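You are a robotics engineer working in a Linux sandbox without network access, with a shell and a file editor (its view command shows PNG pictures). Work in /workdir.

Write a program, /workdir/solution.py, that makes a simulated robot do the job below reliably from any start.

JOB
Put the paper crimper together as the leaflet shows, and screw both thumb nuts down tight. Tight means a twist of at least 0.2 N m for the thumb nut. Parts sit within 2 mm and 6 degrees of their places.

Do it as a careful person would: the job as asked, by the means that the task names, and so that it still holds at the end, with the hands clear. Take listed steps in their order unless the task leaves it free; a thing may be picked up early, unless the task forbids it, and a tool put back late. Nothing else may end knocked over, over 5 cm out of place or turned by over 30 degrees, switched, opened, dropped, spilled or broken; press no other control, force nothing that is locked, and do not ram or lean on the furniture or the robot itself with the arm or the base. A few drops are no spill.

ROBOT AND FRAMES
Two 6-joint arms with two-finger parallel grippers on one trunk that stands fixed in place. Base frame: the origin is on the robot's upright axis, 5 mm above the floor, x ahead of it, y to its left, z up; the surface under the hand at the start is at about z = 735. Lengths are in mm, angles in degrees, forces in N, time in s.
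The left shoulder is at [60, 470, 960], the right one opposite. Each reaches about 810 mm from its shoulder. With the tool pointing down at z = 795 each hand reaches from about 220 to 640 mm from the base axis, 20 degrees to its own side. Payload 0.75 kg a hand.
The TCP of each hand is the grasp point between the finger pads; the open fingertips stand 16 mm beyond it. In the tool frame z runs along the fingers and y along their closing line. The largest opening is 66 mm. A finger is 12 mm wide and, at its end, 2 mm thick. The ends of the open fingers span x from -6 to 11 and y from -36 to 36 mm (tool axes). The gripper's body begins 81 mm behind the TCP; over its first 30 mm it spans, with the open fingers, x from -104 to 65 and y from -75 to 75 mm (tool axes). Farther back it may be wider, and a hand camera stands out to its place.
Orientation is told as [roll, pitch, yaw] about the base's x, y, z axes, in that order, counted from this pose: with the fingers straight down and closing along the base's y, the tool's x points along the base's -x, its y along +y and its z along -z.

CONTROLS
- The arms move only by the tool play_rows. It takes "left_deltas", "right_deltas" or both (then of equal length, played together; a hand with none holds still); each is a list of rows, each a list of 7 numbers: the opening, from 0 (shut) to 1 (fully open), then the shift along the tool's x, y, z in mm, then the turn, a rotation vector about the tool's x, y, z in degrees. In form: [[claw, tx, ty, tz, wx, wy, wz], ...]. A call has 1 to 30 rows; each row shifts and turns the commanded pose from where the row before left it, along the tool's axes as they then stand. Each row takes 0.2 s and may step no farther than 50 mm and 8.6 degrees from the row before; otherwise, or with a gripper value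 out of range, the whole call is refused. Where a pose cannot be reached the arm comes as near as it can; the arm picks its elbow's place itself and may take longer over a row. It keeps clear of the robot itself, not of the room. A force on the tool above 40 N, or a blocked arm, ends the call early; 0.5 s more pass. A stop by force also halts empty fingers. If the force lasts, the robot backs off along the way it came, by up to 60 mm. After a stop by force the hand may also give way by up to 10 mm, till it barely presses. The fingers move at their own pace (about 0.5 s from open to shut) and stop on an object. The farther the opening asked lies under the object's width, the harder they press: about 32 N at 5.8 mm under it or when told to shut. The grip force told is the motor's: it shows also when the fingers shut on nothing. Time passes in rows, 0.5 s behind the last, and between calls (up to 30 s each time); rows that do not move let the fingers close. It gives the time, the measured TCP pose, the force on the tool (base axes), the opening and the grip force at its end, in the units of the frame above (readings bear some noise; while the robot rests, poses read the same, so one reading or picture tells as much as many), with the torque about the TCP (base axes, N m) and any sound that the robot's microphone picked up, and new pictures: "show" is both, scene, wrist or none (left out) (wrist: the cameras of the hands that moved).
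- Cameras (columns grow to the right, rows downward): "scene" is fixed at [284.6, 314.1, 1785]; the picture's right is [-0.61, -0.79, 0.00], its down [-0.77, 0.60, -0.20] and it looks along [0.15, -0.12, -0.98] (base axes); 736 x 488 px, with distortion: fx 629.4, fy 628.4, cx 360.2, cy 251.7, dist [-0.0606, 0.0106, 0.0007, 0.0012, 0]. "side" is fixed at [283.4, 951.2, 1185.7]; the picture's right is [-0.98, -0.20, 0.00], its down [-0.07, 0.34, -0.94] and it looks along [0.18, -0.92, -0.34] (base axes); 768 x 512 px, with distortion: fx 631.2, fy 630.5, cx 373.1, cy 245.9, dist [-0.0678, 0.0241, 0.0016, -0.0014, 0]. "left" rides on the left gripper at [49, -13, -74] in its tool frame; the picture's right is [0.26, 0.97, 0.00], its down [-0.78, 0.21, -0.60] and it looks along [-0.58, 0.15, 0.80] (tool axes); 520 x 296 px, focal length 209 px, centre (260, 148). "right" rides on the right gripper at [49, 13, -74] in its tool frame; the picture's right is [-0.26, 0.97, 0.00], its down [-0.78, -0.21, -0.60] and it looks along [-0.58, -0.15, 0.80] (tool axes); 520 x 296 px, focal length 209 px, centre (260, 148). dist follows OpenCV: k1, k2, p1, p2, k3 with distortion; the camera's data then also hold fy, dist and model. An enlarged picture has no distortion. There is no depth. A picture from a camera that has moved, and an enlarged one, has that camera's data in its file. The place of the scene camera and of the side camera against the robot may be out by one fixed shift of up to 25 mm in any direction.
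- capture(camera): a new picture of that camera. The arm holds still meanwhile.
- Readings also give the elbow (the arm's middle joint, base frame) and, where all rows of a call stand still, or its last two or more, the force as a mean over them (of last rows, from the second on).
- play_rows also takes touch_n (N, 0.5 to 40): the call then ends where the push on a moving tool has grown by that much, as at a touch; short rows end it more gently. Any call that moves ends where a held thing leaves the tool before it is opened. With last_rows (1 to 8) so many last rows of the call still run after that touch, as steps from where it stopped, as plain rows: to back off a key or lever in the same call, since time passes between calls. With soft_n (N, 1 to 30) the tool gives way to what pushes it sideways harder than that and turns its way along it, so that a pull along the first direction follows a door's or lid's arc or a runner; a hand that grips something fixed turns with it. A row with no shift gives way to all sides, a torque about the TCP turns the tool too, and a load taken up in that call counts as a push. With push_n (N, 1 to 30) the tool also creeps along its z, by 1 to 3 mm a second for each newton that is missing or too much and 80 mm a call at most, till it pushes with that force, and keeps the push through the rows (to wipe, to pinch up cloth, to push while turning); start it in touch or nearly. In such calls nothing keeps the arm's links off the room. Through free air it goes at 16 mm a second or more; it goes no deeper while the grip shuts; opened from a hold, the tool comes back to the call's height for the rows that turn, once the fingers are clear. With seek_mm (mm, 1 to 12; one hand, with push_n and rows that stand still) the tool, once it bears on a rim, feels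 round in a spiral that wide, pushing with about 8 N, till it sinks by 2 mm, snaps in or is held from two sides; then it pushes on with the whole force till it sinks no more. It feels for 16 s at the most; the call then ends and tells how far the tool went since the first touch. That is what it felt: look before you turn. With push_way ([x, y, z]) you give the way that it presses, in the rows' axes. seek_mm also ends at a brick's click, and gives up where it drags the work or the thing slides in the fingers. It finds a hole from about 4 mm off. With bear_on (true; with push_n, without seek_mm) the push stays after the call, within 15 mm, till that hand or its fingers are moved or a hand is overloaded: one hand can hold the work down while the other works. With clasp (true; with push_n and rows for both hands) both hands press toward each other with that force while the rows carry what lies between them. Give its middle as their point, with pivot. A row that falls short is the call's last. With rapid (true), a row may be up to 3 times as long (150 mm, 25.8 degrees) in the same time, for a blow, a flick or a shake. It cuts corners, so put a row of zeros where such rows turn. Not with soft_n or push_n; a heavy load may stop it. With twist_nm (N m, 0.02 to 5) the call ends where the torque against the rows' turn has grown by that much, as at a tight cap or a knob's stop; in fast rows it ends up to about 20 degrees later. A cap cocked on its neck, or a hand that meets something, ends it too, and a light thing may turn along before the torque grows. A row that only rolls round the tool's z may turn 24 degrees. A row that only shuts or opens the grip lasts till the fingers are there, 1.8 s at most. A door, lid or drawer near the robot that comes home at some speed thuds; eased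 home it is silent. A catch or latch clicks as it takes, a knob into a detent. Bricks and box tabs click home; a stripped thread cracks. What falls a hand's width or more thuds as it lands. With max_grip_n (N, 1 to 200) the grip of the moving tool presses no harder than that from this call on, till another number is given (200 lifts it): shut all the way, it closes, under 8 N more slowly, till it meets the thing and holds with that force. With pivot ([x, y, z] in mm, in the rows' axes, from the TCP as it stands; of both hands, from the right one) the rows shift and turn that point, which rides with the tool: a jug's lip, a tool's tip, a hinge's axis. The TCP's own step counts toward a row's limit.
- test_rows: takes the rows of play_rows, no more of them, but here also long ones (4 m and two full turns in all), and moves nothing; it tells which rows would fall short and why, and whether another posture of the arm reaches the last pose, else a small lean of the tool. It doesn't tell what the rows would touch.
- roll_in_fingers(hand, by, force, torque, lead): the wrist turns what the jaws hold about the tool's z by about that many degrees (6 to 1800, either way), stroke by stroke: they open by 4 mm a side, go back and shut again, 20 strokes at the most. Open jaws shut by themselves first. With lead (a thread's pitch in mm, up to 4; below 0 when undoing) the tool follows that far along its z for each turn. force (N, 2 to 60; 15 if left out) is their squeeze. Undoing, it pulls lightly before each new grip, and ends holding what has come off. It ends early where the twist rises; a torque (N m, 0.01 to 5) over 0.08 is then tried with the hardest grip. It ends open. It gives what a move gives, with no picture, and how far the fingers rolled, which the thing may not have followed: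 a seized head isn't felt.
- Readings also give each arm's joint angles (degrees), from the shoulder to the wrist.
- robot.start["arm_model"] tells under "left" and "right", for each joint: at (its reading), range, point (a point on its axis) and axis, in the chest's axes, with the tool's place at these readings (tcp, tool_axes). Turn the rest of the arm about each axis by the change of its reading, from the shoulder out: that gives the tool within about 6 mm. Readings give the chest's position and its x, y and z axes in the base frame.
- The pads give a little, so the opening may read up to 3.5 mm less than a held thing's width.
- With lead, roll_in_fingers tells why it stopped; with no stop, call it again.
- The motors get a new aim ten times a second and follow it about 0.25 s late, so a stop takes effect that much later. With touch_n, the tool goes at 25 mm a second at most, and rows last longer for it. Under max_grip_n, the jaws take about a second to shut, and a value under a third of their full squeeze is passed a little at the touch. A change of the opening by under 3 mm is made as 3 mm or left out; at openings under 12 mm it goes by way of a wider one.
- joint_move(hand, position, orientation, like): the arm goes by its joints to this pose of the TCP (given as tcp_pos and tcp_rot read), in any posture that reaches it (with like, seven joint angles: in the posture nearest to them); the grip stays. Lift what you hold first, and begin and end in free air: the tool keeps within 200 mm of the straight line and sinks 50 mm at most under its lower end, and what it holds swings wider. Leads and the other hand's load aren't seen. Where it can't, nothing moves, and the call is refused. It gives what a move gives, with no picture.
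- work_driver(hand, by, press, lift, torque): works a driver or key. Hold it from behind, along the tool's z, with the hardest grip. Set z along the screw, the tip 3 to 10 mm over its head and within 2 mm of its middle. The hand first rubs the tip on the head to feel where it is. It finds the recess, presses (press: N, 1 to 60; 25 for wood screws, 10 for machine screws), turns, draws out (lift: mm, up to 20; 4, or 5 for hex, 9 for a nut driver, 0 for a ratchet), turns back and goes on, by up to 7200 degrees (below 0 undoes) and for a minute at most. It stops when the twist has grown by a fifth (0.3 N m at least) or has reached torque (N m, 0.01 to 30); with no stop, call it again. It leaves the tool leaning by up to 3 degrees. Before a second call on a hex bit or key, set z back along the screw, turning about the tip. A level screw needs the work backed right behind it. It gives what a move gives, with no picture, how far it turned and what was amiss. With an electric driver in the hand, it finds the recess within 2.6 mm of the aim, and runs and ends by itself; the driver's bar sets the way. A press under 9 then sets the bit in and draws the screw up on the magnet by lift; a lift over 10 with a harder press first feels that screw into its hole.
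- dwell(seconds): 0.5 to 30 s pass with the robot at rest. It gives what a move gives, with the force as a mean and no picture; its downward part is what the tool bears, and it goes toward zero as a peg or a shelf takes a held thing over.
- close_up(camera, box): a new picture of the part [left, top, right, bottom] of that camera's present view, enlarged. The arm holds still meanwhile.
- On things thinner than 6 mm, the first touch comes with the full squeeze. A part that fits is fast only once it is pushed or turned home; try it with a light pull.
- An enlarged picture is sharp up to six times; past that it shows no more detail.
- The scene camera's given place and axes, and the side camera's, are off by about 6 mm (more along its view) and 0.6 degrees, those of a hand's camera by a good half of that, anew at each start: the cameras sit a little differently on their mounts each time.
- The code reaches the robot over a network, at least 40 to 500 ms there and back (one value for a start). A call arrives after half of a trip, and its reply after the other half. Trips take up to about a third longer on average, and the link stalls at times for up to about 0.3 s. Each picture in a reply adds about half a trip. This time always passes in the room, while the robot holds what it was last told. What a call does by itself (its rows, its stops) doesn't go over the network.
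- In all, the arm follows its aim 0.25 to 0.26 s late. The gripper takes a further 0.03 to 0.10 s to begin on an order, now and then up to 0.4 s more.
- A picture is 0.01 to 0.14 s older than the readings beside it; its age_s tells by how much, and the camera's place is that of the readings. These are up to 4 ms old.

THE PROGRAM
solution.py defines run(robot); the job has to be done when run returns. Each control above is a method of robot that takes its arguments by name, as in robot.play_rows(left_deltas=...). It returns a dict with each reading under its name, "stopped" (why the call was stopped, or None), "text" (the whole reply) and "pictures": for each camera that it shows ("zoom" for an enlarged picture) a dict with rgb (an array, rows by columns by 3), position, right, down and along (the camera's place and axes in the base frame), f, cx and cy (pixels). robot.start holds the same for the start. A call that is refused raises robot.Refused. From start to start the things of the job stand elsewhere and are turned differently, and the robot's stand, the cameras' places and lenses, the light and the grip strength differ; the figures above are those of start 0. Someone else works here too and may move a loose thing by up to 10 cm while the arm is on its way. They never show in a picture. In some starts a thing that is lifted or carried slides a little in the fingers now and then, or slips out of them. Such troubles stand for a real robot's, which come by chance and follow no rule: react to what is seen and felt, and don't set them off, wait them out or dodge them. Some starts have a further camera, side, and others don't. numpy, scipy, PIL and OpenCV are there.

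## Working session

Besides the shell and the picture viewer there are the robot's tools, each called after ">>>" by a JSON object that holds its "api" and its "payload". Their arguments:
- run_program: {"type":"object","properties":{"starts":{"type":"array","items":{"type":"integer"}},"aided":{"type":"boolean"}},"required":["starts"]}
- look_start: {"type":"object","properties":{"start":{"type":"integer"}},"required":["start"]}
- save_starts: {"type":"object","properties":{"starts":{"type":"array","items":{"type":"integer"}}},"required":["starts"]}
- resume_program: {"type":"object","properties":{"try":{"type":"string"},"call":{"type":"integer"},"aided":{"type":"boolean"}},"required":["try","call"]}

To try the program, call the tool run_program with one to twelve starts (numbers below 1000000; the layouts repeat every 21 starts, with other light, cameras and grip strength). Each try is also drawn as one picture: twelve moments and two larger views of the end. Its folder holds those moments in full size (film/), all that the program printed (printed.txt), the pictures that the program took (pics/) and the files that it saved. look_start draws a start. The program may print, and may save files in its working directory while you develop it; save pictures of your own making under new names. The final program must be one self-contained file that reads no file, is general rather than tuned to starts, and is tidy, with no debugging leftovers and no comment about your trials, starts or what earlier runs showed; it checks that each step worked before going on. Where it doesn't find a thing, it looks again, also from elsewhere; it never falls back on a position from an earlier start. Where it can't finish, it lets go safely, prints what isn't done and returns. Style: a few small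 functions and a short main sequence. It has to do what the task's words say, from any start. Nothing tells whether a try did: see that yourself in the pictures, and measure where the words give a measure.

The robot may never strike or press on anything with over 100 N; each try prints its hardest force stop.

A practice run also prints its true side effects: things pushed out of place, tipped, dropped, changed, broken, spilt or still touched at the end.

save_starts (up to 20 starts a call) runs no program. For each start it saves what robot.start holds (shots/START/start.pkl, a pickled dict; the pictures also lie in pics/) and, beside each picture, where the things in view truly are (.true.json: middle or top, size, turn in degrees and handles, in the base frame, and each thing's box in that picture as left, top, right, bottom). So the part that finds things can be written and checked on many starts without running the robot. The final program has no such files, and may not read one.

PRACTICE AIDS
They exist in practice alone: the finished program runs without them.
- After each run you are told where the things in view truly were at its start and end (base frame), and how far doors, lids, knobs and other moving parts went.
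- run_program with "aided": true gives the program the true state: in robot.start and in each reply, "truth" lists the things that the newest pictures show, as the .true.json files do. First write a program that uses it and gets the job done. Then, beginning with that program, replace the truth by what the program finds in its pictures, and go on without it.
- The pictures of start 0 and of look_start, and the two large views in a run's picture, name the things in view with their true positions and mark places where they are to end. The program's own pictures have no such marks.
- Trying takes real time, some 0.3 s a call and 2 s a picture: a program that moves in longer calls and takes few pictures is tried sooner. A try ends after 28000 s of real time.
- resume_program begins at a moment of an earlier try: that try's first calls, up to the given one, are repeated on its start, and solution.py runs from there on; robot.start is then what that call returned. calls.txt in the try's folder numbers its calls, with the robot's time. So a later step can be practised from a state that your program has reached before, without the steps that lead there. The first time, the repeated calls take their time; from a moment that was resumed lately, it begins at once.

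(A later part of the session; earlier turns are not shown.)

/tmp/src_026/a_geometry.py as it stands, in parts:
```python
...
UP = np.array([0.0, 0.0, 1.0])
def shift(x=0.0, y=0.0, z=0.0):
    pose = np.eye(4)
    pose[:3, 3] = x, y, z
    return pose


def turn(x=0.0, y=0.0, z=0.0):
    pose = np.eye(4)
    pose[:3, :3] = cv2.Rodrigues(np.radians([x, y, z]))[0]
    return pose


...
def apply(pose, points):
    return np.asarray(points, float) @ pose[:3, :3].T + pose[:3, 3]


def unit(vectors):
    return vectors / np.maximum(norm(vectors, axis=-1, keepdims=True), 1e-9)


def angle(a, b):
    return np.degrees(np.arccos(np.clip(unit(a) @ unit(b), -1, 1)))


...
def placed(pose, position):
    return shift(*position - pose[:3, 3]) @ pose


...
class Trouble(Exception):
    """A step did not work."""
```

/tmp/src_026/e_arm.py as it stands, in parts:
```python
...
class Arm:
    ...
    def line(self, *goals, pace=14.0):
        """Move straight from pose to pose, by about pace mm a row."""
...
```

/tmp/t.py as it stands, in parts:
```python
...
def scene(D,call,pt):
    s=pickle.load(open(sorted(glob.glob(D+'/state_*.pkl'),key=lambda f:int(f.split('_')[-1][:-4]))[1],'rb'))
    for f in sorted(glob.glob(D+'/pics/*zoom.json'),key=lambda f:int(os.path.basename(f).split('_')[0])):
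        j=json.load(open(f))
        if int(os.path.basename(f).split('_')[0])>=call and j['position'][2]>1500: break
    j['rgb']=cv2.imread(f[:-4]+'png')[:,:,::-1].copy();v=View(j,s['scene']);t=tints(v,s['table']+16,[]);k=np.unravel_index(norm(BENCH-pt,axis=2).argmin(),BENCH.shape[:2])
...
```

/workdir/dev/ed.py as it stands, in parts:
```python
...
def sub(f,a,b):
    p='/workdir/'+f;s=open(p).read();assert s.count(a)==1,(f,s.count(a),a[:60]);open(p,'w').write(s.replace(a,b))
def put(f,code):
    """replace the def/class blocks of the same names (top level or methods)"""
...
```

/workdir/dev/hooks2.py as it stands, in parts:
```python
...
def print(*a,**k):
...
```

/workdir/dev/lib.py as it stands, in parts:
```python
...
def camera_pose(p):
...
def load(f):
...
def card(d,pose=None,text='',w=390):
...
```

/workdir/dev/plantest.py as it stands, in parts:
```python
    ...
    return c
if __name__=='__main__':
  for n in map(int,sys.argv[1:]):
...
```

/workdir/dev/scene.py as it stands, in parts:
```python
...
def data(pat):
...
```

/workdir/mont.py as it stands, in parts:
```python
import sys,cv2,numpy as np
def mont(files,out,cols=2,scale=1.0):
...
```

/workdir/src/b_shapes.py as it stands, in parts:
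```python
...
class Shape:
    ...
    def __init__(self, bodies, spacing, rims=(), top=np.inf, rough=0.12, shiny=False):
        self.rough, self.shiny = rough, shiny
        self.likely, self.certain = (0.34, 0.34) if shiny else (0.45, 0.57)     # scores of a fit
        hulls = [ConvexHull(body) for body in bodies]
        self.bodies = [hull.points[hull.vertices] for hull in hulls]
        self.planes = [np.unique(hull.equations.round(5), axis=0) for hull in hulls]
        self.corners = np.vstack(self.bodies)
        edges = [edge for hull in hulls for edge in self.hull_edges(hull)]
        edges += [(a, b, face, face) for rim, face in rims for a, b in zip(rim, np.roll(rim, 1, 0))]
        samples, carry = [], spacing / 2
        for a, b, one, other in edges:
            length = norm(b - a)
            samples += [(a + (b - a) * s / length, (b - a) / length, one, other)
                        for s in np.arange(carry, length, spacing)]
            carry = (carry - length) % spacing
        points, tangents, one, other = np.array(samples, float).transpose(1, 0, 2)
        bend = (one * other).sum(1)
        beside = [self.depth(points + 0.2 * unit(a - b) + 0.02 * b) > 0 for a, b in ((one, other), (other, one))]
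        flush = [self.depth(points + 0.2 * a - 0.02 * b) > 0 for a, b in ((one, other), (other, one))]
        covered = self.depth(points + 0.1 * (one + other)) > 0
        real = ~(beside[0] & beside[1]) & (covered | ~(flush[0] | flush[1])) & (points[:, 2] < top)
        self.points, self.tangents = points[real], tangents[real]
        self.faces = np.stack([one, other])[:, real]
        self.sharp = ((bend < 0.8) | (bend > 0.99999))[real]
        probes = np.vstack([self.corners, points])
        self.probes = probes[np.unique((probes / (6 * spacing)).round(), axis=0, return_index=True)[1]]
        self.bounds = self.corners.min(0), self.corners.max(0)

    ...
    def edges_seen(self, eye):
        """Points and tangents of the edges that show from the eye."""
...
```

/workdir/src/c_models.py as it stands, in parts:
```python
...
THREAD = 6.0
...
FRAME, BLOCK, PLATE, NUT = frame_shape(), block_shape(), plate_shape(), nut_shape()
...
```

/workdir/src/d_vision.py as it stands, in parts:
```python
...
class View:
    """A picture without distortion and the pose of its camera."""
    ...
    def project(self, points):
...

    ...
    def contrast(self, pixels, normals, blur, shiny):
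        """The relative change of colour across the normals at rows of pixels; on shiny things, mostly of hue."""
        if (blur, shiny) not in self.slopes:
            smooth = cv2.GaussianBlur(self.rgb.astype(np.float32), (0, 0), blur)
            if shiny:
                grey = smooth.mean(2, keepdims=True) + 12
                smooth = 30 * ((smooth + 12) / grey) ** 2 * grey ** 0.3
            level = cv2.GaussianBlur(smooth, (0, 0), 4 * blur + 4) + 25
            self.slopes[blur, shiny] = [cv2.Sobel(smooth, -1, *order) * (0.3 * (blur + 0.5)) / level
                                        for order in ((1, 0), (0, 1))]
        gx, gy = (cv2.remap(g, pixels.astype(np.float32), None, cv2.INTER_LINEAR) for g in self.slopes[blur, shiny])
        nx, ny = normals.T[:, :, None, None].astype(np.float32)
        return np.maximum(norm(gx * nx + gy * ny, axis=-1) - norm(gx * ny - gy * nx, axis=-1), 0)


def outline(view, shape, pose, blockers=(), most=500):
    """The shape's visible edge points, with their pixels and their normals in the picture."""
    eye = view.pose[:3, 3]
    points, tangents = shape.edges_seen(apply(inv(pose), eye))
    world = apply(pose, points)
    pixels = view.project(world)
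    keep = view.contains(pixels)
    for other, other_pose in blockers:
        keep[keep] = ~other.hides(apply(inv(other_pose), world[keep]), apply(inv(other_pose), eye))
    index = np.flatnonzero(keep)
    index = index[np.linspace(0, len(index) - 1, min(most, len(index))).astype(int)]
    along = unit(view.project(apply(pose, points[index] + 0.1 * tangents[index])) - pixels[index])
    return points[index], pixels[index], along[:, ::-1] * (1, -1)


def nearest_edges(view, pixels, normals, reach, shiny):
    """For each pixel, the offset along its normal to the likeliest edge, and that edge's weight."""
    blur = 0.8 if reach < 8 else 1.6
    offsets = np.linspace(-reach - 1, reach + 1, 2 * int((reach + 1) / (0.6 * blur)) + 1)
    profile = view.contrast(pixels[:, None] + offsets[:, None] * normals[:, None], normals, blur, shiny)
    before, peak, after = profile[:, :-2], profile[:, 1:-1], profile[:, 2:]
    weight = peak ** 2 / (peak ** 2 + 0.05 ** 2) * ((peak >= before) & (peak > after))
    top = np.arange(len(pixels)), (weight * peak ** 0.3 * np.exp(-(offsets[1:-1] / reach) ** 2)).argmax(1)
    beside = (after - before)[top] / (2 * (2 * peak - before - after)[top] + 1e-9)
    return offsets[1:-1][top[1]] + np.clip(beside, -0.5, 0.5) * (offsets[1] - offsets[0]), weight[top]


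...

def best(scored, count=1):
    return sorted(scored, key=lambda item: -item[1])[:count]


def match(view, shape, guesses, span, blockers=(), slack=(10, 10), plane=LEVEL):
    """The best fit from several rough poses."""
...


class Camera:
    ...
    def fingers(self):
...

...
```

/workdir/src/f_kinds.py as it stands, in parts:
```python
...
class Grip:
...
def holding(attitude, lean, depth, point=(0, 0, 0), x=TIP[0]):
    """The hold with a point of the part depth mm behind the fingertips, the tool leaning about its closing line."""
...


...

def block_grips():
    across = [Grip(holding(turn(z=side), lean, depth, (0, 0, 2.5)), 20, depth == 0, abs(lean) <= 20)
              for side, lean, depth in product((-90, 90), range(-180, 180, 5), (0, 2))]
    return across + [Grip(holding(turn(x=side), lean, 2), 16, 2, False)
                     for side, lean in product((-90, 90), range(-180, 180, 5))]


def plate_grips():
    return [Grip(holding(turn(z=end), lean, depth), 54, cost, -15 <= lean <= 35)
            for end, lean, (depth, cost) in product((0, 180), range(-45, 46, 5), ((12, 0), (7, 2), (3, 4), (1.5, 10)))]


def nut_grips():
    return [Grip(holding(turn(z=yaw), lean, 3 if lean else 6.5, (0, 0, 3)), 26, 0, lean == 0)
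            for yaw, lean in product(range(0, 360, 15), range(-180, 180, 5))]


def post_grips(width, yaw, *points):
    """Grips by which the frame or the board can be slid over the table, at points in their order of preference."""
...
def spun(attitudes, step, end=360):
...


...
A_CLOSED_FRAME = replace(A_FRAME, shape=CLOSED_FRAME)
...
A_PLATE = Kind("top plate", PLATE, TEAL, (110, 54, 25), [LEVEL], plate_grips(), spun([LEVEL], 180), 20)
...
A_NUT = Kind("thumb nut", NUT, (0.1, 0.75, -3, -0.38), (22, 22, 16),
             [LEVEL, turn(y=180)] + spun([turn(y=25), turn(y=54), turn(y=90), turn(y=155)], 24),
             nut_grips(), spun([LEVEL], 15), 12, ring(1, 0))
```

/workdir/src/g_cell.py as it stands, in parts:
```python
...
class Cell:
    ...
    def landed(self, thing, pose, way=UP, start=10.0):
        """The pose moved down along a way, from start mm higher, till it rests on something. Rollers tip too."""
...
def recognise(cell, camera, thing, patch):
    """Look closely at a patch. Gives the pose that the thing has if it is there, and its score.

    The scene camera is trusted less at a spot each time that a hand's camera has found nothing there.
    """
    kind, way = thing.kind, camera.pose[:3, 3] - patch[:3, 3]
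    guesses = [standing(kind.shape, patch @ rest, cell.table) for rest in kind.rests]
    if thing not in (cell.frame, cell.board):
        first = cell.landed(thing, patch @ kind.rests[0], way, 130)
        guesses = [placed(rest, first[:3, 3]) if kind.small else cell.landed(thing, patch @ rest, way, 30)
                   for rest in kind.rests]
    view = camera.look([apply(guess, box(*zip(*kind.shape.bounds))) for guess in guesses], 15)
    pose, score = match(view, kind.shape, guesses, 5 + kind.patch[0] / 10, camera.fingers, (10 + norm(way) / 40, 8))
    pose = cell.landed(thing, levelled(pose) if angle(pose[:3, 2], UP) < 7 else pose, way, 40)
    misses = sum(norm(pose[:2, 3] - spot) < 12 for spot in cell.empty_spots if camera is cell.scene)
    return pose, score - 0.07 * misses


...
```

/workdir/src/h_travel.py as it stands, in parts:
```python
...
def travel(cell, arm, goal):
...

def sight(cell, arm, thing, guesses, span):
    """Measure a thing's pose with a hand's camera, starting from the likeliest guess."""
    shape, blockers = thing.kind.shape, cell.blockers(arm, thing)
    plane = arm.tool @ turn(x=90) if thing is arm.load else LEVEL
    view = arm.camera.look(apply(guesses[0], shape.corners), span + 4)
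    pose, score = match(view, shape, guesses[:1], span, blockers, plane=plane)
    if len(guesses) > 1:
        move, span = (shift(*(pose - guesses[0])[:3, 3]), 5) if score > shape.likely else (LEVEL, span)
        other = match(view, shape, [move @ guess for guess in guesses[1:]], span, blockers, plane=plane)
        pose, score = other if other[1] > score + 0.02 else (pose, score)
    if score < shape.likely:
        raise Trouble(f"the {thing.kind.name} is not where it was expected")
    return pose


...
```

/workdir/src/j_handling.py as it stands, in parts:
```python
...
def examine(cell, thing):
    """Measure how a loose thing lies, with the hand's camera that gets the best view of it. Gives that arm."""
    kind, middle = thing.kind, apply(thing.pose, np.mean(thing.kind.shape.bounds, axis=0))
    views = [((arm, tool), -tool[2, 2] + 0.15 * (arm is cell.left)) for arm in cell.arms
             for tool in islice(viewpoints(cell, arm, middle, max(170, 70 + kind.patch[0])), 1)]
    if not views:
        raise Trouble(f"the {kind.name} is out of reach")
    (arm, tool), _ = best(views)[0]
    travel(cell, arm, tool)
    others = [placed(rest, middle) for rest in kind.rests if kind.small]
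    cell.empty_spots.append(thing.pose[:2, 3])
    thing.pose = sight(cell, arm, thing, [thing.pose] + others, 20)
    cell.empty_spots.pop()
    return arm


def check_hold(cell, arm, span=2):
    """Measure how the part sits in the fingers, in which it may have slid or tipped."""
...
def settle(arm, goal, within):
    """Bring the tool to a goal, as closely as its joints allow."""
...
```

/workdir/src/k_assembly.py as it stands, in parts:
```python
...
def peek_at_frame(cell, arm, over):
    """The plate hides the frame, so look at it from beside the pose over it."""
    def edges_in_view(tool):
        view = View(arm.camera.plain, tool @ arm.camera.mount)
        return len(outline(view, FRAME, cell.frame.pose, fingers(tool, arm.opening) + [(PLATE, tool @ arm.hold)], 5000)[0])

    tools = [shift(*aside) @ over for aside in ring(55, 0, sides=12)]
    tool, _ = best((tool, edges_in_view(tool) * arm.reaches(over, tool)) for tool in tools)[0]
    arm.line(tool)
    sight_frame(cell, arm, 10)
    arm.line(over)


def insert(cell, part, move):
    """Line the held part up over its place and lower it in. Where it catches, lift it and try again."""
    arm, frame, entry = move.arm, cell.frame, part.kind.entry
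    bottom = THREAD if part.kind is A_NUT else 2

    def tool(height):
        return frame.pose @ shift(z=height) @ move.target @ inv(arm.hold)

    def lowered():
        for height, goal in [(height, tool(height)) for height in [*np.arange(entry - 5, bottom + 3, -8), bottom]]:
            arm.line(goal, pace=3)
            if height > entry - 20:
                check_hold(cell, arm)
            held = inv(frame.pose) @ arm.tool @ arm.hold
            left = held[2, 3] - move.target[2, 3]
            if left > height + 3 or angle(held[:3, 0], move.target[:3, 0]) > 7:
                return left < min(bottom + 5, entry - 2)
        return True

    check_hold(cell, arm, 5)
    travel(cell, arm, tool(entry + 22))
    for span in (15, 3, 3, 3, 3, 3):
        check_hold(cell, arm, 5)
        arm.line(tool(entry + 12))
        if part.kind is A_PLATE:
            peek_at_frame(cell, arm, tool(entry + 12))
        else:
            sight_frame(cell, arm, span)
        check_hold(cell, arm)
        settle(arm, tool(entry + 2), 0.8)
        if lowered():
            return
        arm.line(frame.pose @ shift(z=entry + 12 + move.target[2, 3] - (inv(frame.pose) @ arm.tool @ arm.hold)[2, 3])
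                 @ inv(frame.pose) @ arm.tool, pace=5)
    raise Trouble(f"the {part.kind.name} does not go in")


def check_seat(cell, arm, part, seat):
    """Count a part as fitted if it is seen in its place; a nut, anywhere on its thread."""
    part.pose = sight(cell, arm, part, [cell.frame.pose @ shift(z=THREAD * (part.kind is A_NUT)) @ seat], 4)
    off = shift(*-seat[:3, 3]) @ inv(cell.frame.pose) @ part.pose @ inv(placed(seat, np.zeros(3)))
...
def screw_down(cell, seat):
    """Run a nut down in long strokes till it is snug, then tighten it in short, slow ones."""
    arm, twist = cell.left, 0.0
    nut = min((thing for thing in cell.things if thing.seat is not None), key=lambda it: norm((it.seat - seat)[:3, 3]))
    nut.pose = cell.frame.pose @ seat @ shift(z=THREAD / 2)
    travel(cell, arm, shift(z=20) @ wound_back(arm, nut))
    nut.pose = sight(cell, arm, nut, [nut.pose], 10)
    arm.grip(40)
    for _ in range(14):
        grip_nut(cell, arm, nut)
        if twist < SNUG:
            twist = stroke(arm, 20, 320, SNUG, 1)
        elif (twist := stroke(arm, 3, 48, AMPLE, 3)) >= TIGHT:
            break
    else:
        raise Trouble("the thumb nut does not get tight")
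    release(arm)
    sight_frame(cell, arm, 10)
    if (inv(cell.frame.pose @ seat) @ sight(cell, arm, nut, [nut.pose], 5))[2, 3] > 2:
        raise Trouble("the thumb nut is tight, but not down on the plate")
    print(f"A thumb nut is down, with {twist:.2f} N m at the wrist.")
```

View /workdir/v/a.png

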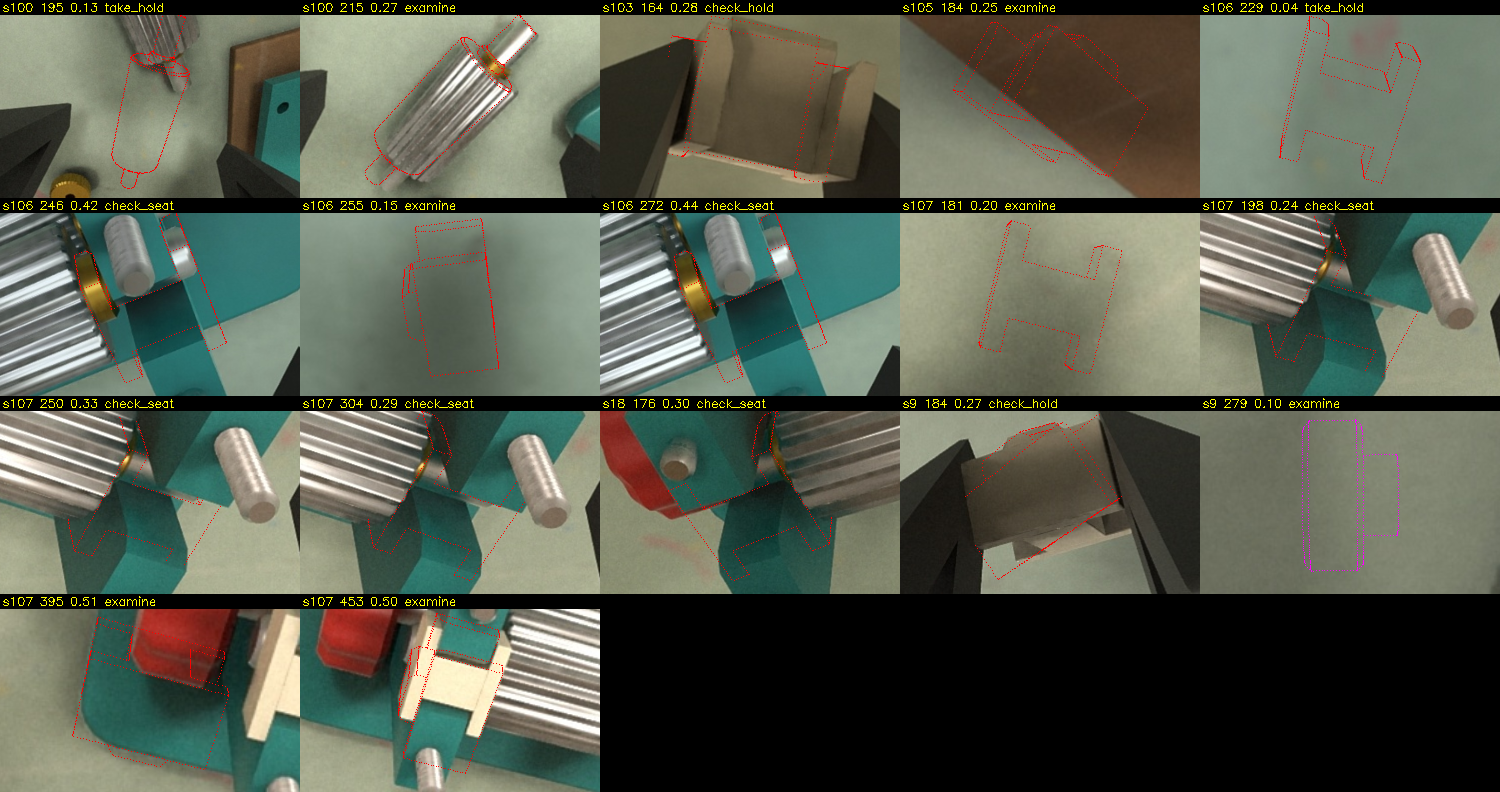

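```bash
cd /workdir && L(){ awk -F'[][]' -v a=$2 -v b=$3 '$2>=a && $2<=b' runs/$1/log.txt | grep -i "$4\|search" | cut -c1-140; echo; }; L 027_start100 345 412 "upper\|examine\|SET_"; L 027_start106 490 590 block | head -24; python - <<'E'
import re,glob,collections
S=collections.defaultdict(list)
for f in glob.glob('/workdir/runs/02[567]*/log.txt'):
    for m in re.finditer(r'\]   (\w+) (\w+) d\d+ (0\.\d+)',open(f).read()): S[m[2],m[1]].append(m[3][2:])
for k in sorted(S): print(*k,len(S[k]),':',*sorted(S[k])[:5],end=' | ')
E
```

```text
[345] SET_DOWN [345.  -10.  762.2] yaw -120.0 tilt 15.0 t 445.1
[358]   examine roller d194 0.58 moved [ 0.4 -0.   0.  -0.   0.   0.4] 
[358] PICK upper roller: [345.  -10.2 762.2] yaw -119.5 tilt 0.0 err [ 2.  -0.2 -1.8] true yaw 150.0 tilt 90 | left lean 10 w 30 cost 1 fina
[362]   sight FAILED upper roller dbg 195 0.13
[362] PRINT Trouble: the upper roller is not where it was expected
[383] search scene 8.5s
[383]    upper roller: [360.8  44.9 762.2] yaw -83.7 tilt 0.0 err [ 5.8  1.9 -1.8] true yaw 11.0 tilt 90
[386]   sight FAILED upper roller dbg 215 0.27
[386] PRINT Trouble: the upper roller is not where it was expected
[407] search scene 8.0s
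[407]    upper roller: [359.2  44.7 762.2] yaw -81.4 tilt 0.0 err [ 4.2  1.7 -1.8] true yaw 11.0 tilt 90
[410]   examine roller d235 0.43 moved [ 0.9 -2.1  0.   0.  -0.   2.5] 
[410] PICK upper roller: [357.3  43.4 762.2] yaw -78.9 tilt 0.0 err [ 2.3  0.4 -1.8] true yaw 11.0 tilt 90 | left lean 0 w 30 cost 0 final T

[490]   examine block d228 0.86 moved [ 0.4  1.1 -0.8  0.5 -0.1 -0.3] 
[490] PICK bearing block: [323.   19.9 752.2] yaw -30.1 tilt 0.5 err [ 7.  -0.1 -1.8] true yaw 150.0 tilt 0 | left lean 1 w 20 cost 0 final 
[494]   sight FAILED bearing block dbg 229 0.04
[494] PRINT Trouble: the bearing block is not where it was expected
[511] search scene 8.4s
[511]    bearing block: MISSING
[515]   sight FAILED bearing block dbg 246 0.42
[520] search right 1.6s
[520]    bearing block: MISSING
[526] search right 5.4s
[526]    bearing block: MISSING
[532] search right 3.1s
[532]    bearing block: [329.5 122.4 754.9] yaw 164.0 tilt 88.8 err [89.5 43.4  0.9] true yaw 154.0 tilt 0
[536]   sight FAILED bearing block dbg 255 0.15
[536] PRINT Trouble: the bearing block is not where it was expected
[553] search scene 8.9s
[553]    bearing block: MISSING
[557]   sight FAILED bearing block dbg 272 0.44
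[562] search right 1.5s
[562]    bearing block: MISSING
[569] search right 7.2s
[569]    bearing block: MISSING
[574] search right 2.3s
[574]    bearing block: MISSING
block check_hold 324 : 39 41 47 54 54 | block check_seat 51 : 72 72 73 73 73 | block examine 108 : 40 50 51 65 71 | block take_hold 202 : 59 65 66 67 67 | board examine 34 : 48 48 69 72 73 | frame examine 50 : 72 72 74 74 74 | frame sight_frame 228 : 64 67 67 69 69 | frame take_hold 38 : 78 79 79 80 80 | nut check_hold 277 : 57 58 58 58 58 | nut check_seat 47 : 78 80 80 81 81 | nut examine 95 : 65 70 70 70 71 | nut grip_nut 1253 : 76 76 76 77 77 | nut screw_down 96 : 80 80 81 82 83 | nut take_hold 190 : 67 68 70 70 70 | plate check_hold 151 : 37 39 39 39 41 | plate check_seat 24 : 83 85 87 87 88 | plate examine 26 : 85 91 91 92 92 | plate take_hold 52 : 93 93 93 93 93 | roller check_hold 310 : 34 35 35 36 36 | roller check_seat 54 : 47 50 51 51 52 | roller examine 88 : 36 41 41 43 43 | roller take_hold 172 : 36 36 43 44 44 | 
```

```bash
cd /workdir/dev && cat > /tmp/a.py <<'E'
import sys;sys.path.insert(0,'/workdir/dev')
from lib import *
import re
ims=[];L=[]
for f in glob.glob('/workdir/runs/02[567]*/log.txt'):
    for m in re.finditer(r'\]   (examine|take_hold) roller d(\d+) (0\.\d+)',open(f).read()): L.append((float(m[3]),f[:-8],int(m[2])))
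for s,D,n in sorted(L)[:8]:
    d=load(glob.glob(f'{D}/dbg/{n:03d}_*.pkl')[0]);ims.append(card(d,text=f"{D[14:]} {n} {d['score']:.2f}",w=370))
D='/workdir/runs/027_start106'
for f in sorted(glob.glob(D+'/dbg/*.pkl'))[229:290]:
    d=load(f)
    if d['name']=='BLOCK' and d['score']>.55: ims.append(card(d,text=f"{f[-16:]} {d['score']:.2f}",w=370))
    if d['name']=='LEAFLET' and len(ims)==8:
        v=d['view'];im=v.rgb[:,:,::-1].copy();cv2.circle(im,v.project([240,79,754]).astype(int),12,(0,0,255),2);ims.append(cv2.resize(im,(370,244)))
mont(ims[:12],'/workdir/v/a.png',4)
E
python /tmp/a.py
```

```text
(no output)
```

View /workdir/v/a.png

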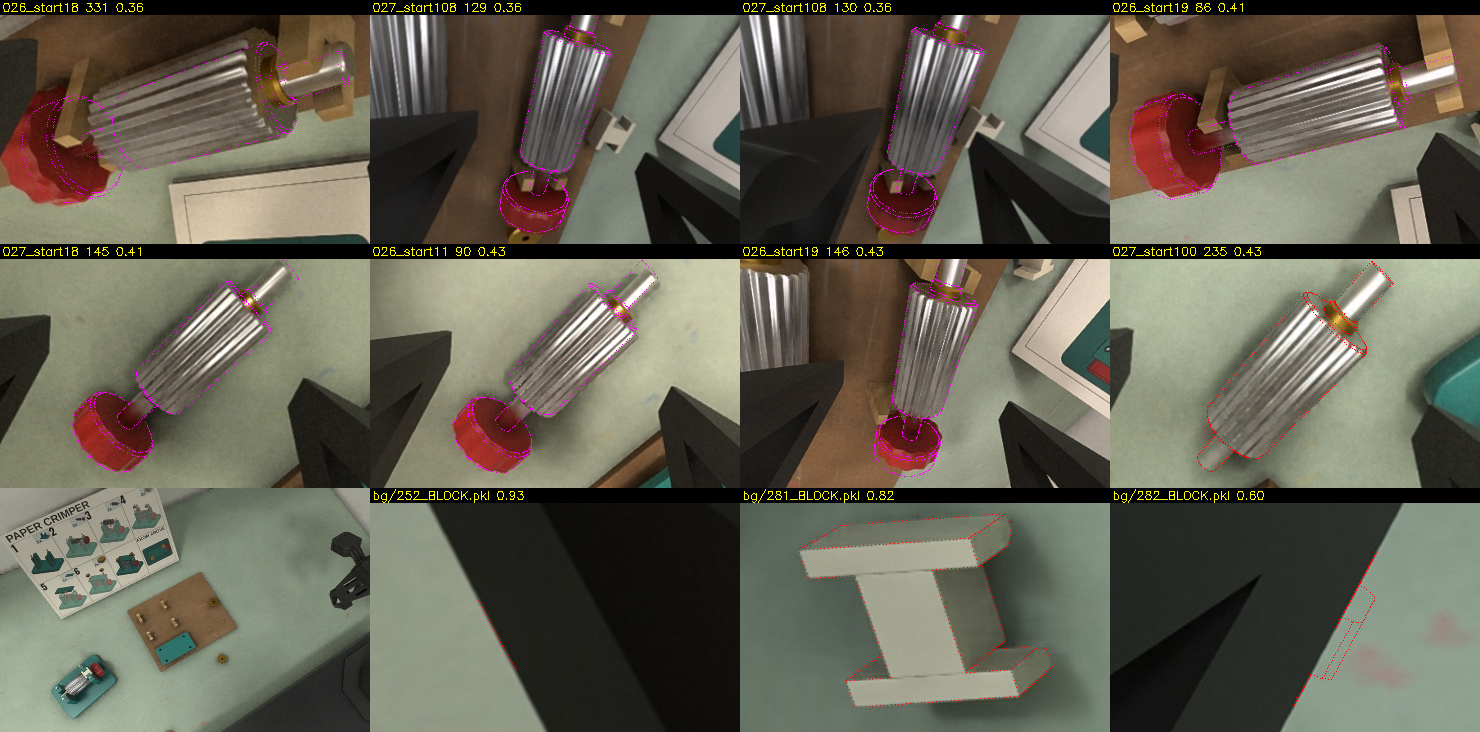

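```bash
cd /workdir/dev && cat > rolltune.py <<'E'
import sys;sys.path.insert(0,'/workdir/dev')
import lib
from lib import *
import re
from multiprocessing import Pool
cv2.setNumThreads(1)
L=[]
for f in sorted(glob.glob('/workdir/runs/02[567]*/log.txt')):
    if '026_start18' in f: continue
    for m in re.finditer(r'\]   (examine|take_hold) roller d(\d+) (0\.\d+)',open(f).read()): L.append((float(m[3]),glob.glob(f'{f[:-8]}/dbg/{int(m[2]):03d}_*.pkl')[0]))
L=sorted(L);L=L[:30]+L[30::6]
src=open('/workdir/src/d_vision.py').read()
V={'now':[],
 'p3':[('** 2 * grey ** 0.3','** 3 * grey ** 0.3')],
 'p3g.45':[('** 2 * grey ** 0.3','** 3 * grey ** 0.45')],
 'p4g.4':[('** 2 * grey ** 0.3','** 4 * grey ** 0.4')],
 'p2g.5':[('** 2 * grey ** 0.3','** 2 * grey ** 0.5')],
 'o4':[('+ 12','+ 4')],
}
def one(a):
    k,f=a;s=src
    for x,y in V[k]: assert x in s;s=s.replace(x,y)
    exec(s,lib.__dict__);d=lib.load(f);rng=np.random.default_rng(int(f.split('/')[-1][:3]))
    M=lambda g,sp:lib.match(d['view'],d['shape'],[g],sp,d['blockers'])
    p,sc=M(d['pose'],3);ends=lambda q:apply(q,[(-50,0,0),(50,0,0)]);err=lambda q:norm(ends(q)-ends(p),axis=1).max()
    pert=lambda r,a:shift(*r)@placed(turn(z=a)@p,p[:3,3])
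    conv=[M(pert(rng.uniform(-6,6,2),rng.uniform(-4,4)),15) for _ in range(3)]
    far=[M(pert(unit(rng.normal(size=2))*rng.uniform(25,60),rng.uniform(-30,30)),10) for _ in range(3)]
    return sc,[err(q) for q,_ in conv],max([s for q,s in conv+far if err(q)>6],default=0)
if __name__=='__main__':
  with Pool(2) as P:
    for k in V:
        R=P.map(one,[(k,f) for _,f in L]);e=np.array([r[1] for r in R])
        print(k,'true',np.sort([r[0] for r in R])[[0,2,5,15]],'false',np.sort([r[2] for r in R])[[-1,-3,-6,-15]],'err>2',(e>2).mean().round(3),'>4',(e>4).mean().round(3),flush=True)
E
OMP_NUM_THREADS=1 OPENBLAS_NUM_THREADS=1 timeout 550 python rolltune.py
```

```text
now true [0.36 0.37 0.41 0.44] false [0.7  0.45 0.4  0.3 ] err>2 0.072 >4 0.048
p3 true [0.37 0.39 0.43 0.46] false [0.7  0.48 0.43 0.33] err>2 0.053 >4 0.019
p3g.45 true [0.38 0.41 0.45 0.49] false [0.71 0.5  0.46 0.35] err>2 0.072 >4 0.053
p4g.4 true [0.38 0.4  0.47 0.49] false [0.71 0.52 0.44 0.36] err>2 0.058 >4 0.014
p2g.5 true [0.38 0.42 0.45 0.49] false [0.72 0.48 0.45 0.33] err>2 0.116 >4 0.053
o4 true [0.37 0.39 0.42 0.46] false [0.7  0.47 0.4  0.32] err>2 0.092 >4 0.039
```

```bash
cd /workdir/dev && python - <<'E'
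s=open('rolltune.py').read();a=s.index("V={");b=s.index("def one")
s=s[:a]+'''O='** 2 * grey ** 0.3'
V={'p4g0':[(O,'** 4 * 4')],'p4g.15':[(O,'** 4 * 2 * grey ** 0.15')],
 'open':[(O,'** 3 * cv2.morphologyEx(grey, cv2.MORPH_OPEN, cv2.getStructuringElement(2,(13,13)))[..., None] ** 0.4')],
 'close':[(O,'** 3 * cv2.morphologyEx(grey, cv2.MORPH_CLOSE, cv2.getStructuringElement(2,(13,13)))[..., None] ** 0.4')],
 'median':[(O,'** 3 * (cv2.medianBlur(self.rgb,15).mean(2,keepdims=True).astype(np.float32)+12) ** 0.4')],
}
'''+s[b:]
s=s.replace("def one(a):","def one(a):").replace("if err(q)>6]","if err(q)>6 and len(outline(d['view'],d['shape'],q,d['blockers'],9999)[0])>.6*len(outline(d['view'],d['shape'],p,d['blockers'],9999)[0])]")
open('rolltune.py','w').write(s)
E
OMP_NUM_THREADS=1 OPENBLAS_NUM_THREADS=1 timeout 550 python rolltune.py
```

```text
p4g0 true [0.37 0.4  0.41 0.44] false [0.5  0.4  0.36 0.28] err>2 0.063 >4 0.029
p4g.15 true [0.37 0.4  0.42 0.45] false [0.49 0.39 0.35 0.29] err>2 0.048 >4 0.034
open true [0.37 0.39 0.43 0.46] false [0.49 0.38 0.33 0.26] err>2 0.058 >4 0.014
close true [0.37 0.38 0.38 0.42] false [0.43 0.4  0.34 0.28] err>2 0.145 >4 0.048
median true [0.37 0.38 0.39 0.43] false [0.47 0.43 0.34 0.27] err>2 0.126 >4 0.072
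```

```bash
cd /workdir/dev && cat > /tmp/a.py <<'E'
import sys;sys.path.insert(0,'/workdir/dev')
from rolltune import *
s=src
for x,y in V['open']: s=s.replace(x,y)
exec(s,lib.__dict__)
from collections import defaultdict
A=defaultdict(list);B=defaultdict(list);ims=[];rng=np.random.default_rng(0)
def acc(A,d,p):
    v=d['view'];pts,px,n=lib.outline(v,d['shape'],p,d['blockers'])
    if len(pts)<50: return
    grain=max(1,.5*v.f/norm((p-v.pose)[:3,3]));off,w=lib.nearest_edges(v,px,n,2*grain,True)
    for q,a in zip(pts,w*np.exp(-(off/grain)**2/2)):
        r=round(norm(q[1:]));x=abs(q[0]);k=[e for e in(28.4,29.3,32.3,33.3,50,54,55.5,69.5,71) if abs(x-e)<.01];A[r,k[0] if k else 0].append(a)
for _,f in L:
    d=lib.load(f);p,sc=lib.match(d['view'],d['shape'],[d['pose']],3,d['blockers']);acc(A,d,p)
    for _ in range(3):
        q,s2=lib.match(d['view'],d['shape'],[shift(*unit(rng.normal(size=2))*rng.uniform(20,40))@placed(turn(z=rng.uniform(-20,20))@p,p[:3,3])],10,d['blockers'])
        if norm((q-p)[:3,3])>6:
            acc(B,d,q)
            if s2>.33: ims.append(card(d,q,f'{s2:.2f} vs {sc:.2f}',300))
for k in sorted(A):
    if len(A[k])>300: print(k,round(len(A[k])/len(L)),f'{np.mean(A[k]):.2f} {np.mean(B[k]):.2f}',end=' | ')
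mont(ims[:5],'/workdir/v/a.png',5)
E
python /tmp/a.py
```

```text
(5, 0) 44 0.48 0.28 | (5, 33.3) 29 0.72 0.14 | (5, 50) 15 0.38 0.18 | (6, 0) 7 0.61 0.23 | (6, 29.3) 15 0.50 0.14 | (6, 32.3) 20 0.41 0.15 | (14, 29.3) 76 0.51 0.16 | (15, 0) 97 0.66 0.34 | (15, 28.4) 80 0.37 0.17 | (19, 54) 31 0.54 0.24 | (21, 0) 9 0.69 0.30 | (21, 55.5) 28 0.49 0.26 | (21, 69.5) 16 0.59 0.25 | 
```

View /workdir/v/a.png

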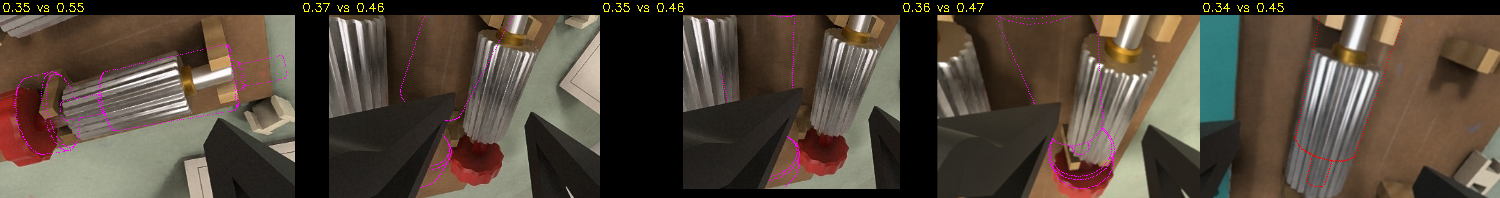

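```bash
cd /workdir/dev && cat > /tmp/a.py <<'E'
import sys;sys.path.insert(0,'/workdir/dev')
from rolltune import *
import scene
s=src
for x,y in V['open']: s=s.replace(x,y)
exec(s,lib.__dict__)
T={};F=[]
for D,f,d,k in scene.data('02[67]*'):
    if 'ROLLER' in d['shape']:
        d=lib.load(f);p,sc=lib.match(d['view'],d['shape'],[d['pose']],3,slack=(10,8))
        if k is None: F.append((sc,d['score']))
        else: T[D,k]=max(T.get((D,k),(0,0)),(sc,d['score']))
T=np.array(list(T.values()));print('scene true',np.sort(T,0)[:5].T,'false',np.sort(F,0)[-4:].T)
R=[]
for f in sorted(glob.glob('/workdir/runs/027*/dbg/*ROLLER.pkl')):
    d=pickle.load(open(f,'rb'))
    if ('check_hold' in d['by'] or 'check_seat' in d['by']) and len(d['guesses'])==1:
        d=lib.load(f);p,sc=lib.match(d['view'],d['shape'],d['guesses'],d['span'],d['blockers'],*d['slack']);R.append((sc,d['score'],norm(apply(p,[(-40,0,0),(40,0,0)])-apply(d['pose'],[(-40,0,0),(40,0,0)]),axis=1).max()))
print(np.percentile(R,[0,5,50,95,100],axis=0).T)
E
python /tmp/a.py
```

```text
scene true [[0.42 0.42 0.43 0.44 0.44]
 [0.25 0.26 0.32 0.4  0.41]] false [[0.32 0.33 0.35 0.4 ]
 [0.25 0.28 0.29 0.3 ]]
[[0.48 0.52 0.6  0.66 0.67]
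 [0.5  0.53 0.61 0.67 0.69]
 [0.03 0.07 0.25 0.89 1.36]]
```

```bash
cd /workdir/dev && cat > /tmp/a.py <<'E'
import sys;sys.path.insert(0,'/workdir/dev')
from lib import *
ims=[]
for n in('side','scene'):
    j=json.load(open(f'/workdir/start0/pics/000_{n}.json'));im=cv2.imread(f'/workdir/start0/pics/000_{n}.png');j=j.get('camera',j);j['rgb']=im[:,:,::-1]
    v=View(j,camera_pose(j))
    for z,c in((735,(0,0,255)),(840,(255,0,0))):
        for y in range(-700,500,20): cv2.circle(im,v.project([195,y,z]).astype(int),1,c,-1)
    ims.append(cv2.resize(im,(600,400)))
mont(ims,'/workdir/v/a.png',2)
E
python /tmp/a.py
```

```text
(no output)
```

View /workdir/v/a.png

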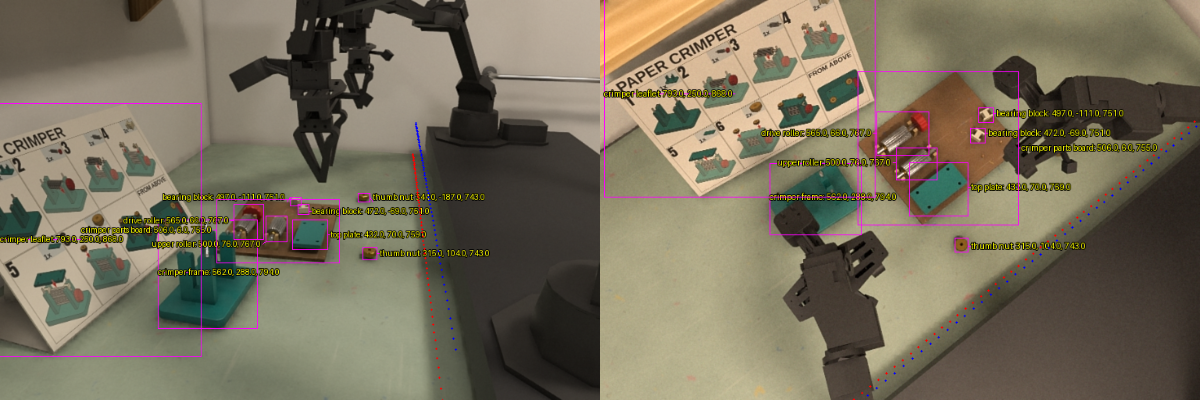

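```bash
cd /workdir && cat > /tmp/e.py <<'E'
import sys;sys.path.insert(0,'/workdir/dev')
from ed import *
sub('src/b_shapes.py','(0.34, 0.34) if shiny else (0.45, 0.57)','(0.3, 0.34) if shiny else (0.45, 0.56)')
sub('src/h_travel.py','''def sight(cell, arm, thing, guesses, span):
    """Measure a thing's pose with a hand's camera, starting from the likeliest guess."""''','''def sight(cell, arm, thing, guesses, span, in_doubt=False):
    """Measure a thing's pose with a hand's camera, starting from the likeliest guess."""''')
sub('src/h_travel.py','''    if score < shape.likely:
        raise Trouble(f"the {thing''','''    if score < (shape.certain if in_doubt else shape.likely):
        raise Trouble(f"the {thing''')
sub('src/j_handling.py','''    others = [placed(rest, middle) for rest in kind.rests if kind.small]
''','''    others = kind.rests if kind.small else [turn(z=yaw) @ thing.pose for yaw in (-8, -4, 4, 8)]
''')
sub('src/j_handling.py','''    thing.pose = sight(cell, arm, thing, [thing.pose] + others, 20)''','''    guesses = [placed(attitude, thing.pose[:3, 3]) for attitude in [thing.pose] + others]
    thing.pose = sight(cell, arm, thing, guesses, 20, in_doubt=True)''')
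sub('src/j_handling.py','''    cell.empty_spots.append(thing.pose[:2, 3])
    guesses = [placed(attitude, thing.pose[:3, 3]) for attitude in [thing.pose] + others]
''','''    guesses = [placed(attitude, thing.pose[:3, 3]) for attitude in [thing.pose] + others]
    cell.empty_spots.append(thing.pose[:2, 3])
''')
sub('src/g_cell.py','''    pose = cell.landed(thing, levelled''','''    score *= min(1.3 * share_in_view(view, kind.shape, pose, camera.fingers), 1)
    pose = cell.landed(thing, levelled''')
put('src/d_vision.py','''
def best(scored, count=1):
    return sorted(scored, key=lambda item: -item[1])[:count]
''')
sub('src/d_vision.py','''def nearest_edges''','''def share_in_view(view, shape, pose, blockers):
    whole = len(shape.edges_seen(apply(inv(pose), view.pose[:3, 3]))[0])
    return len(outline(view, shape, pose, blockers, whole)[0]) / max(whole, 1)


def nearest_edges''')
sub('src/k_assembly.py','''        return len(outline(view, FRAME, cell.frame.pose, fingers(tool, arm.opening) + [(PLATE, tool @ arm.hold)], 5000)[0])''','''        return share_in_view(view, FRAME, cell.frame.pose, fingers(tool, arm.opening) + [(PLATE, tool @ arm.hold)])''')
put('src/f_kinds.py','''
def block_grips():
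    across = [Grip(holding(turn(z=side), lean, depth, (0, y, 2.5)), 20, cost, abs(lean) <= 20 and y == 0)
              for side, lean, (depth, y, cost)
              in product((-90, 90), range(-180, 180, 5), ((2, 0, 0), (0, 0, 1), (2, -7, 6), (2, 7, 6)))]
    return across + [Grip(holding(turn(x=side), lean, 2), 16, 2, False)
                     for side, lean in product((-90, 90), range(-180, 180, 5))]


def rough_grips(shape, pose):
    """Grips of a small part as it lies, from all sides. Deep ones are best: a fingertip can wedge in a block's slot."""
    def width(way):
        return np.ptp(apply(way, shape.corners)[:, 1])

    narrowest = min(spun([placed(pose, np.zeros(3))], 1, 180), key=width)
    return [Grip(holding(way, lean, depth), width(way), cost + (width(way) - width(narrowest)) / 2, False)
            for way, lean, (depth, cost) in product(spun([narrowest], 15), range(-50, 51, 5), ((5, 0), (2, 15)))]
''')
put('src/k_assembly.py','''
def insert(cell, part, move):
    """Line the held part up over its place and lower it in. Where it catches, lift it and try again.

    The arm gives way outward when it presses down, so it aims a little short.
    """
    arm, frame, entry = move.arm, cell.frame, part.kind.entry
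    bottom = THREAD if part.kind is A_NUT else 2
    inward = unit((arm.shoulder - frame.pose[:3, 3])[:2])

    def tool(height, short=0.0):
        return shift(*short * inward) @ frame.pose @ shift(z=height) @ move.target @ inv(arm.hold)

    def held():
        return shift(*-move.target[:3, 3]) @ inv(frame.pose) @ arm.tool @ arm.hold

    def lowered(short):
        heights = [*np.arange(entry - 5, bottom + 3, -8), bottom]
        for height, goal in [(height, tool(height, short)) for height in heights]:
            arm.line(goal, pace=3)
            if height > entry - 20:
                check_hold(cell, arm)
            if held()[2, 3] > height + 3 or angle(held()[:3, 0], move.target[:3, 0]) > 7:
                return held()[2, 3] < min(bottom + 5, entry - 3)
        return True

    check_hold(cell, arm, 5)
    travel(cell, arm, tool(entry + 22))
    for short in (0.6, 1.4, 0.6, 2.0, 0.0, 1.4):
        check_hold(cell, arm, 5)
        arm.line(tool(entry + 12))
        if part.kind is A_PLATE:
            peek_at_frame(cell, arm, tool(entry + 12))
        else:
            sight_frame(cell, arm)
        check_hold(cell, arm)
        settle(arm, tool(entry + 2, short), 0.8)
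        if lowered(short):
            return
        arm.line(shift(z=entry + 12 - held()[2, 3]) @ arm.tool, pace=5)
    raise Trouble(f"the {part.kind.name} does not go in")


def sight_frame(cell, arm):
    cell.frame.pose = sight(cell, arm, cell.frame, [cell.frame.pose], 12)


def check_seat(cell, arm, part, seat):
    """Count a part as fitted if it is seen in its place; a nut, anywhere on its thread."""
    thread = THREAD * (part.kind is A_NUT)
    part.pose = sight(cell, arm, part, [cell.frame.pose @ shift(z=thread) @ seat], 4, in_doubt=True)
    off = shift(*-seat[:3, 3]) @ inv(cell.frame.pose) @ part.pose @ inv(placed(seat, np.zeros(3)))
    if norm(off[:2, 3]) > 3.5 or off[2, 3] > thread + 2.5 or angle(off[:3, 2], UP) > 6:
        raise Trouble(f"the {part.kind.name} does not sit in its place")
    part.seat = seat
    if part.kind is A_PLATE:
        cell.frame.kind = A_CLOSED_FRAME
        cell.things.remove(part)
''')
s=open('/workdir/src/k_assembly.py').read().replace('sight_frame(cell, arm, 10)','sight_frame(cell, arm)').replace('[2, 3] > 2:\n        raise Trouble("the thumb nut is tight','[2, 3] > THREAD / 2:\n        raise Trouble("the thumb nut is tight');open('/workdir/src/k_assembly.py','w').write(s)
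E
python /tmp/e.py && python build.py && bash dev/pt.sh | grep -o "^[0-9]* [0-9]*s\|| b [^|]*\|NONE" | tr '\n' ' ' | sed 's/ \([0-9]* [0-9]*s\)/\n\1/g'; grep -h "screw_down nut" runs/02[567]*/log.txt | sed 's/.*in frame//' | tr -d '[]' | awk '$3<118.5{print $3}' | sort -n | awk '{a[NR]=$1}END{print a[1],a[int(NR/2)],a[int(NR*.9)],a[NR]}'
```

```text
0 5s | b R10>10(1) L0>0(0)  | b R10>10(2) L0>0(0) 
1 11s | b R40>50(20) L0>0(0)  | b R0>0(1) L10>10(1) 
2 4s | b R0>0(7) L0>0(0)  | b L15>10(6) 
3 6s | b L20>20(12)  | b R15>15(2) L0>0(0) 
4 16s | b R15>15(3) L10>10(1)  | b R0>0(0) L10>10(1) 
5 7s | b R0>0(0) L10>10(1)  | b R0>0(0) L10>10(1) 
6 5s | b L10>10(1)  | b R11>15(5) L10>10(1) 
7 7s | b R0>0(0) L10>10(1)  | b L0>0(0) 
8 19s | b L15>15(4)  | b R35>35(18) L52>40(19) L40>50(19) L0>0(1) 
9 11s | b R45>45(36) L10>10(1)  | b R34>15(6) L10>10(1) 
10 6s | b R30>30(14) L10>10(1)  | b L5>5(0) 
11 10s | b R0>0(0) L10>10(1)  | b R20>20(8) L10>10(1) 
12 8s | b R35>35(13) L0>0(0)  | b L31>10(9) 
13 15s | b L10>10(1)  | b L20>20(5) 
14 15s | b L40>40(28) L0>0(0)  | b R0>0(0) L10>10(1) 
15 17s | b L10>10(1)  | b L0>0(0) 
16 8s | b R15>15(3) L5>5(0)  | b R0>0(0) L10>10(1) 
17 27s | b R30>30(9) L0>0(0) L52>35(17) L40>50(19) L5>5(1)  | b L5>5(0) 
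18 8s | b R0>0(0) L10>10(1)  | b R5>5(9) L5>5(0) 
19 8s | b L30>30(16) L11>15(1)  | b L0>0(0)  114. 115.1 116. 116.6
```

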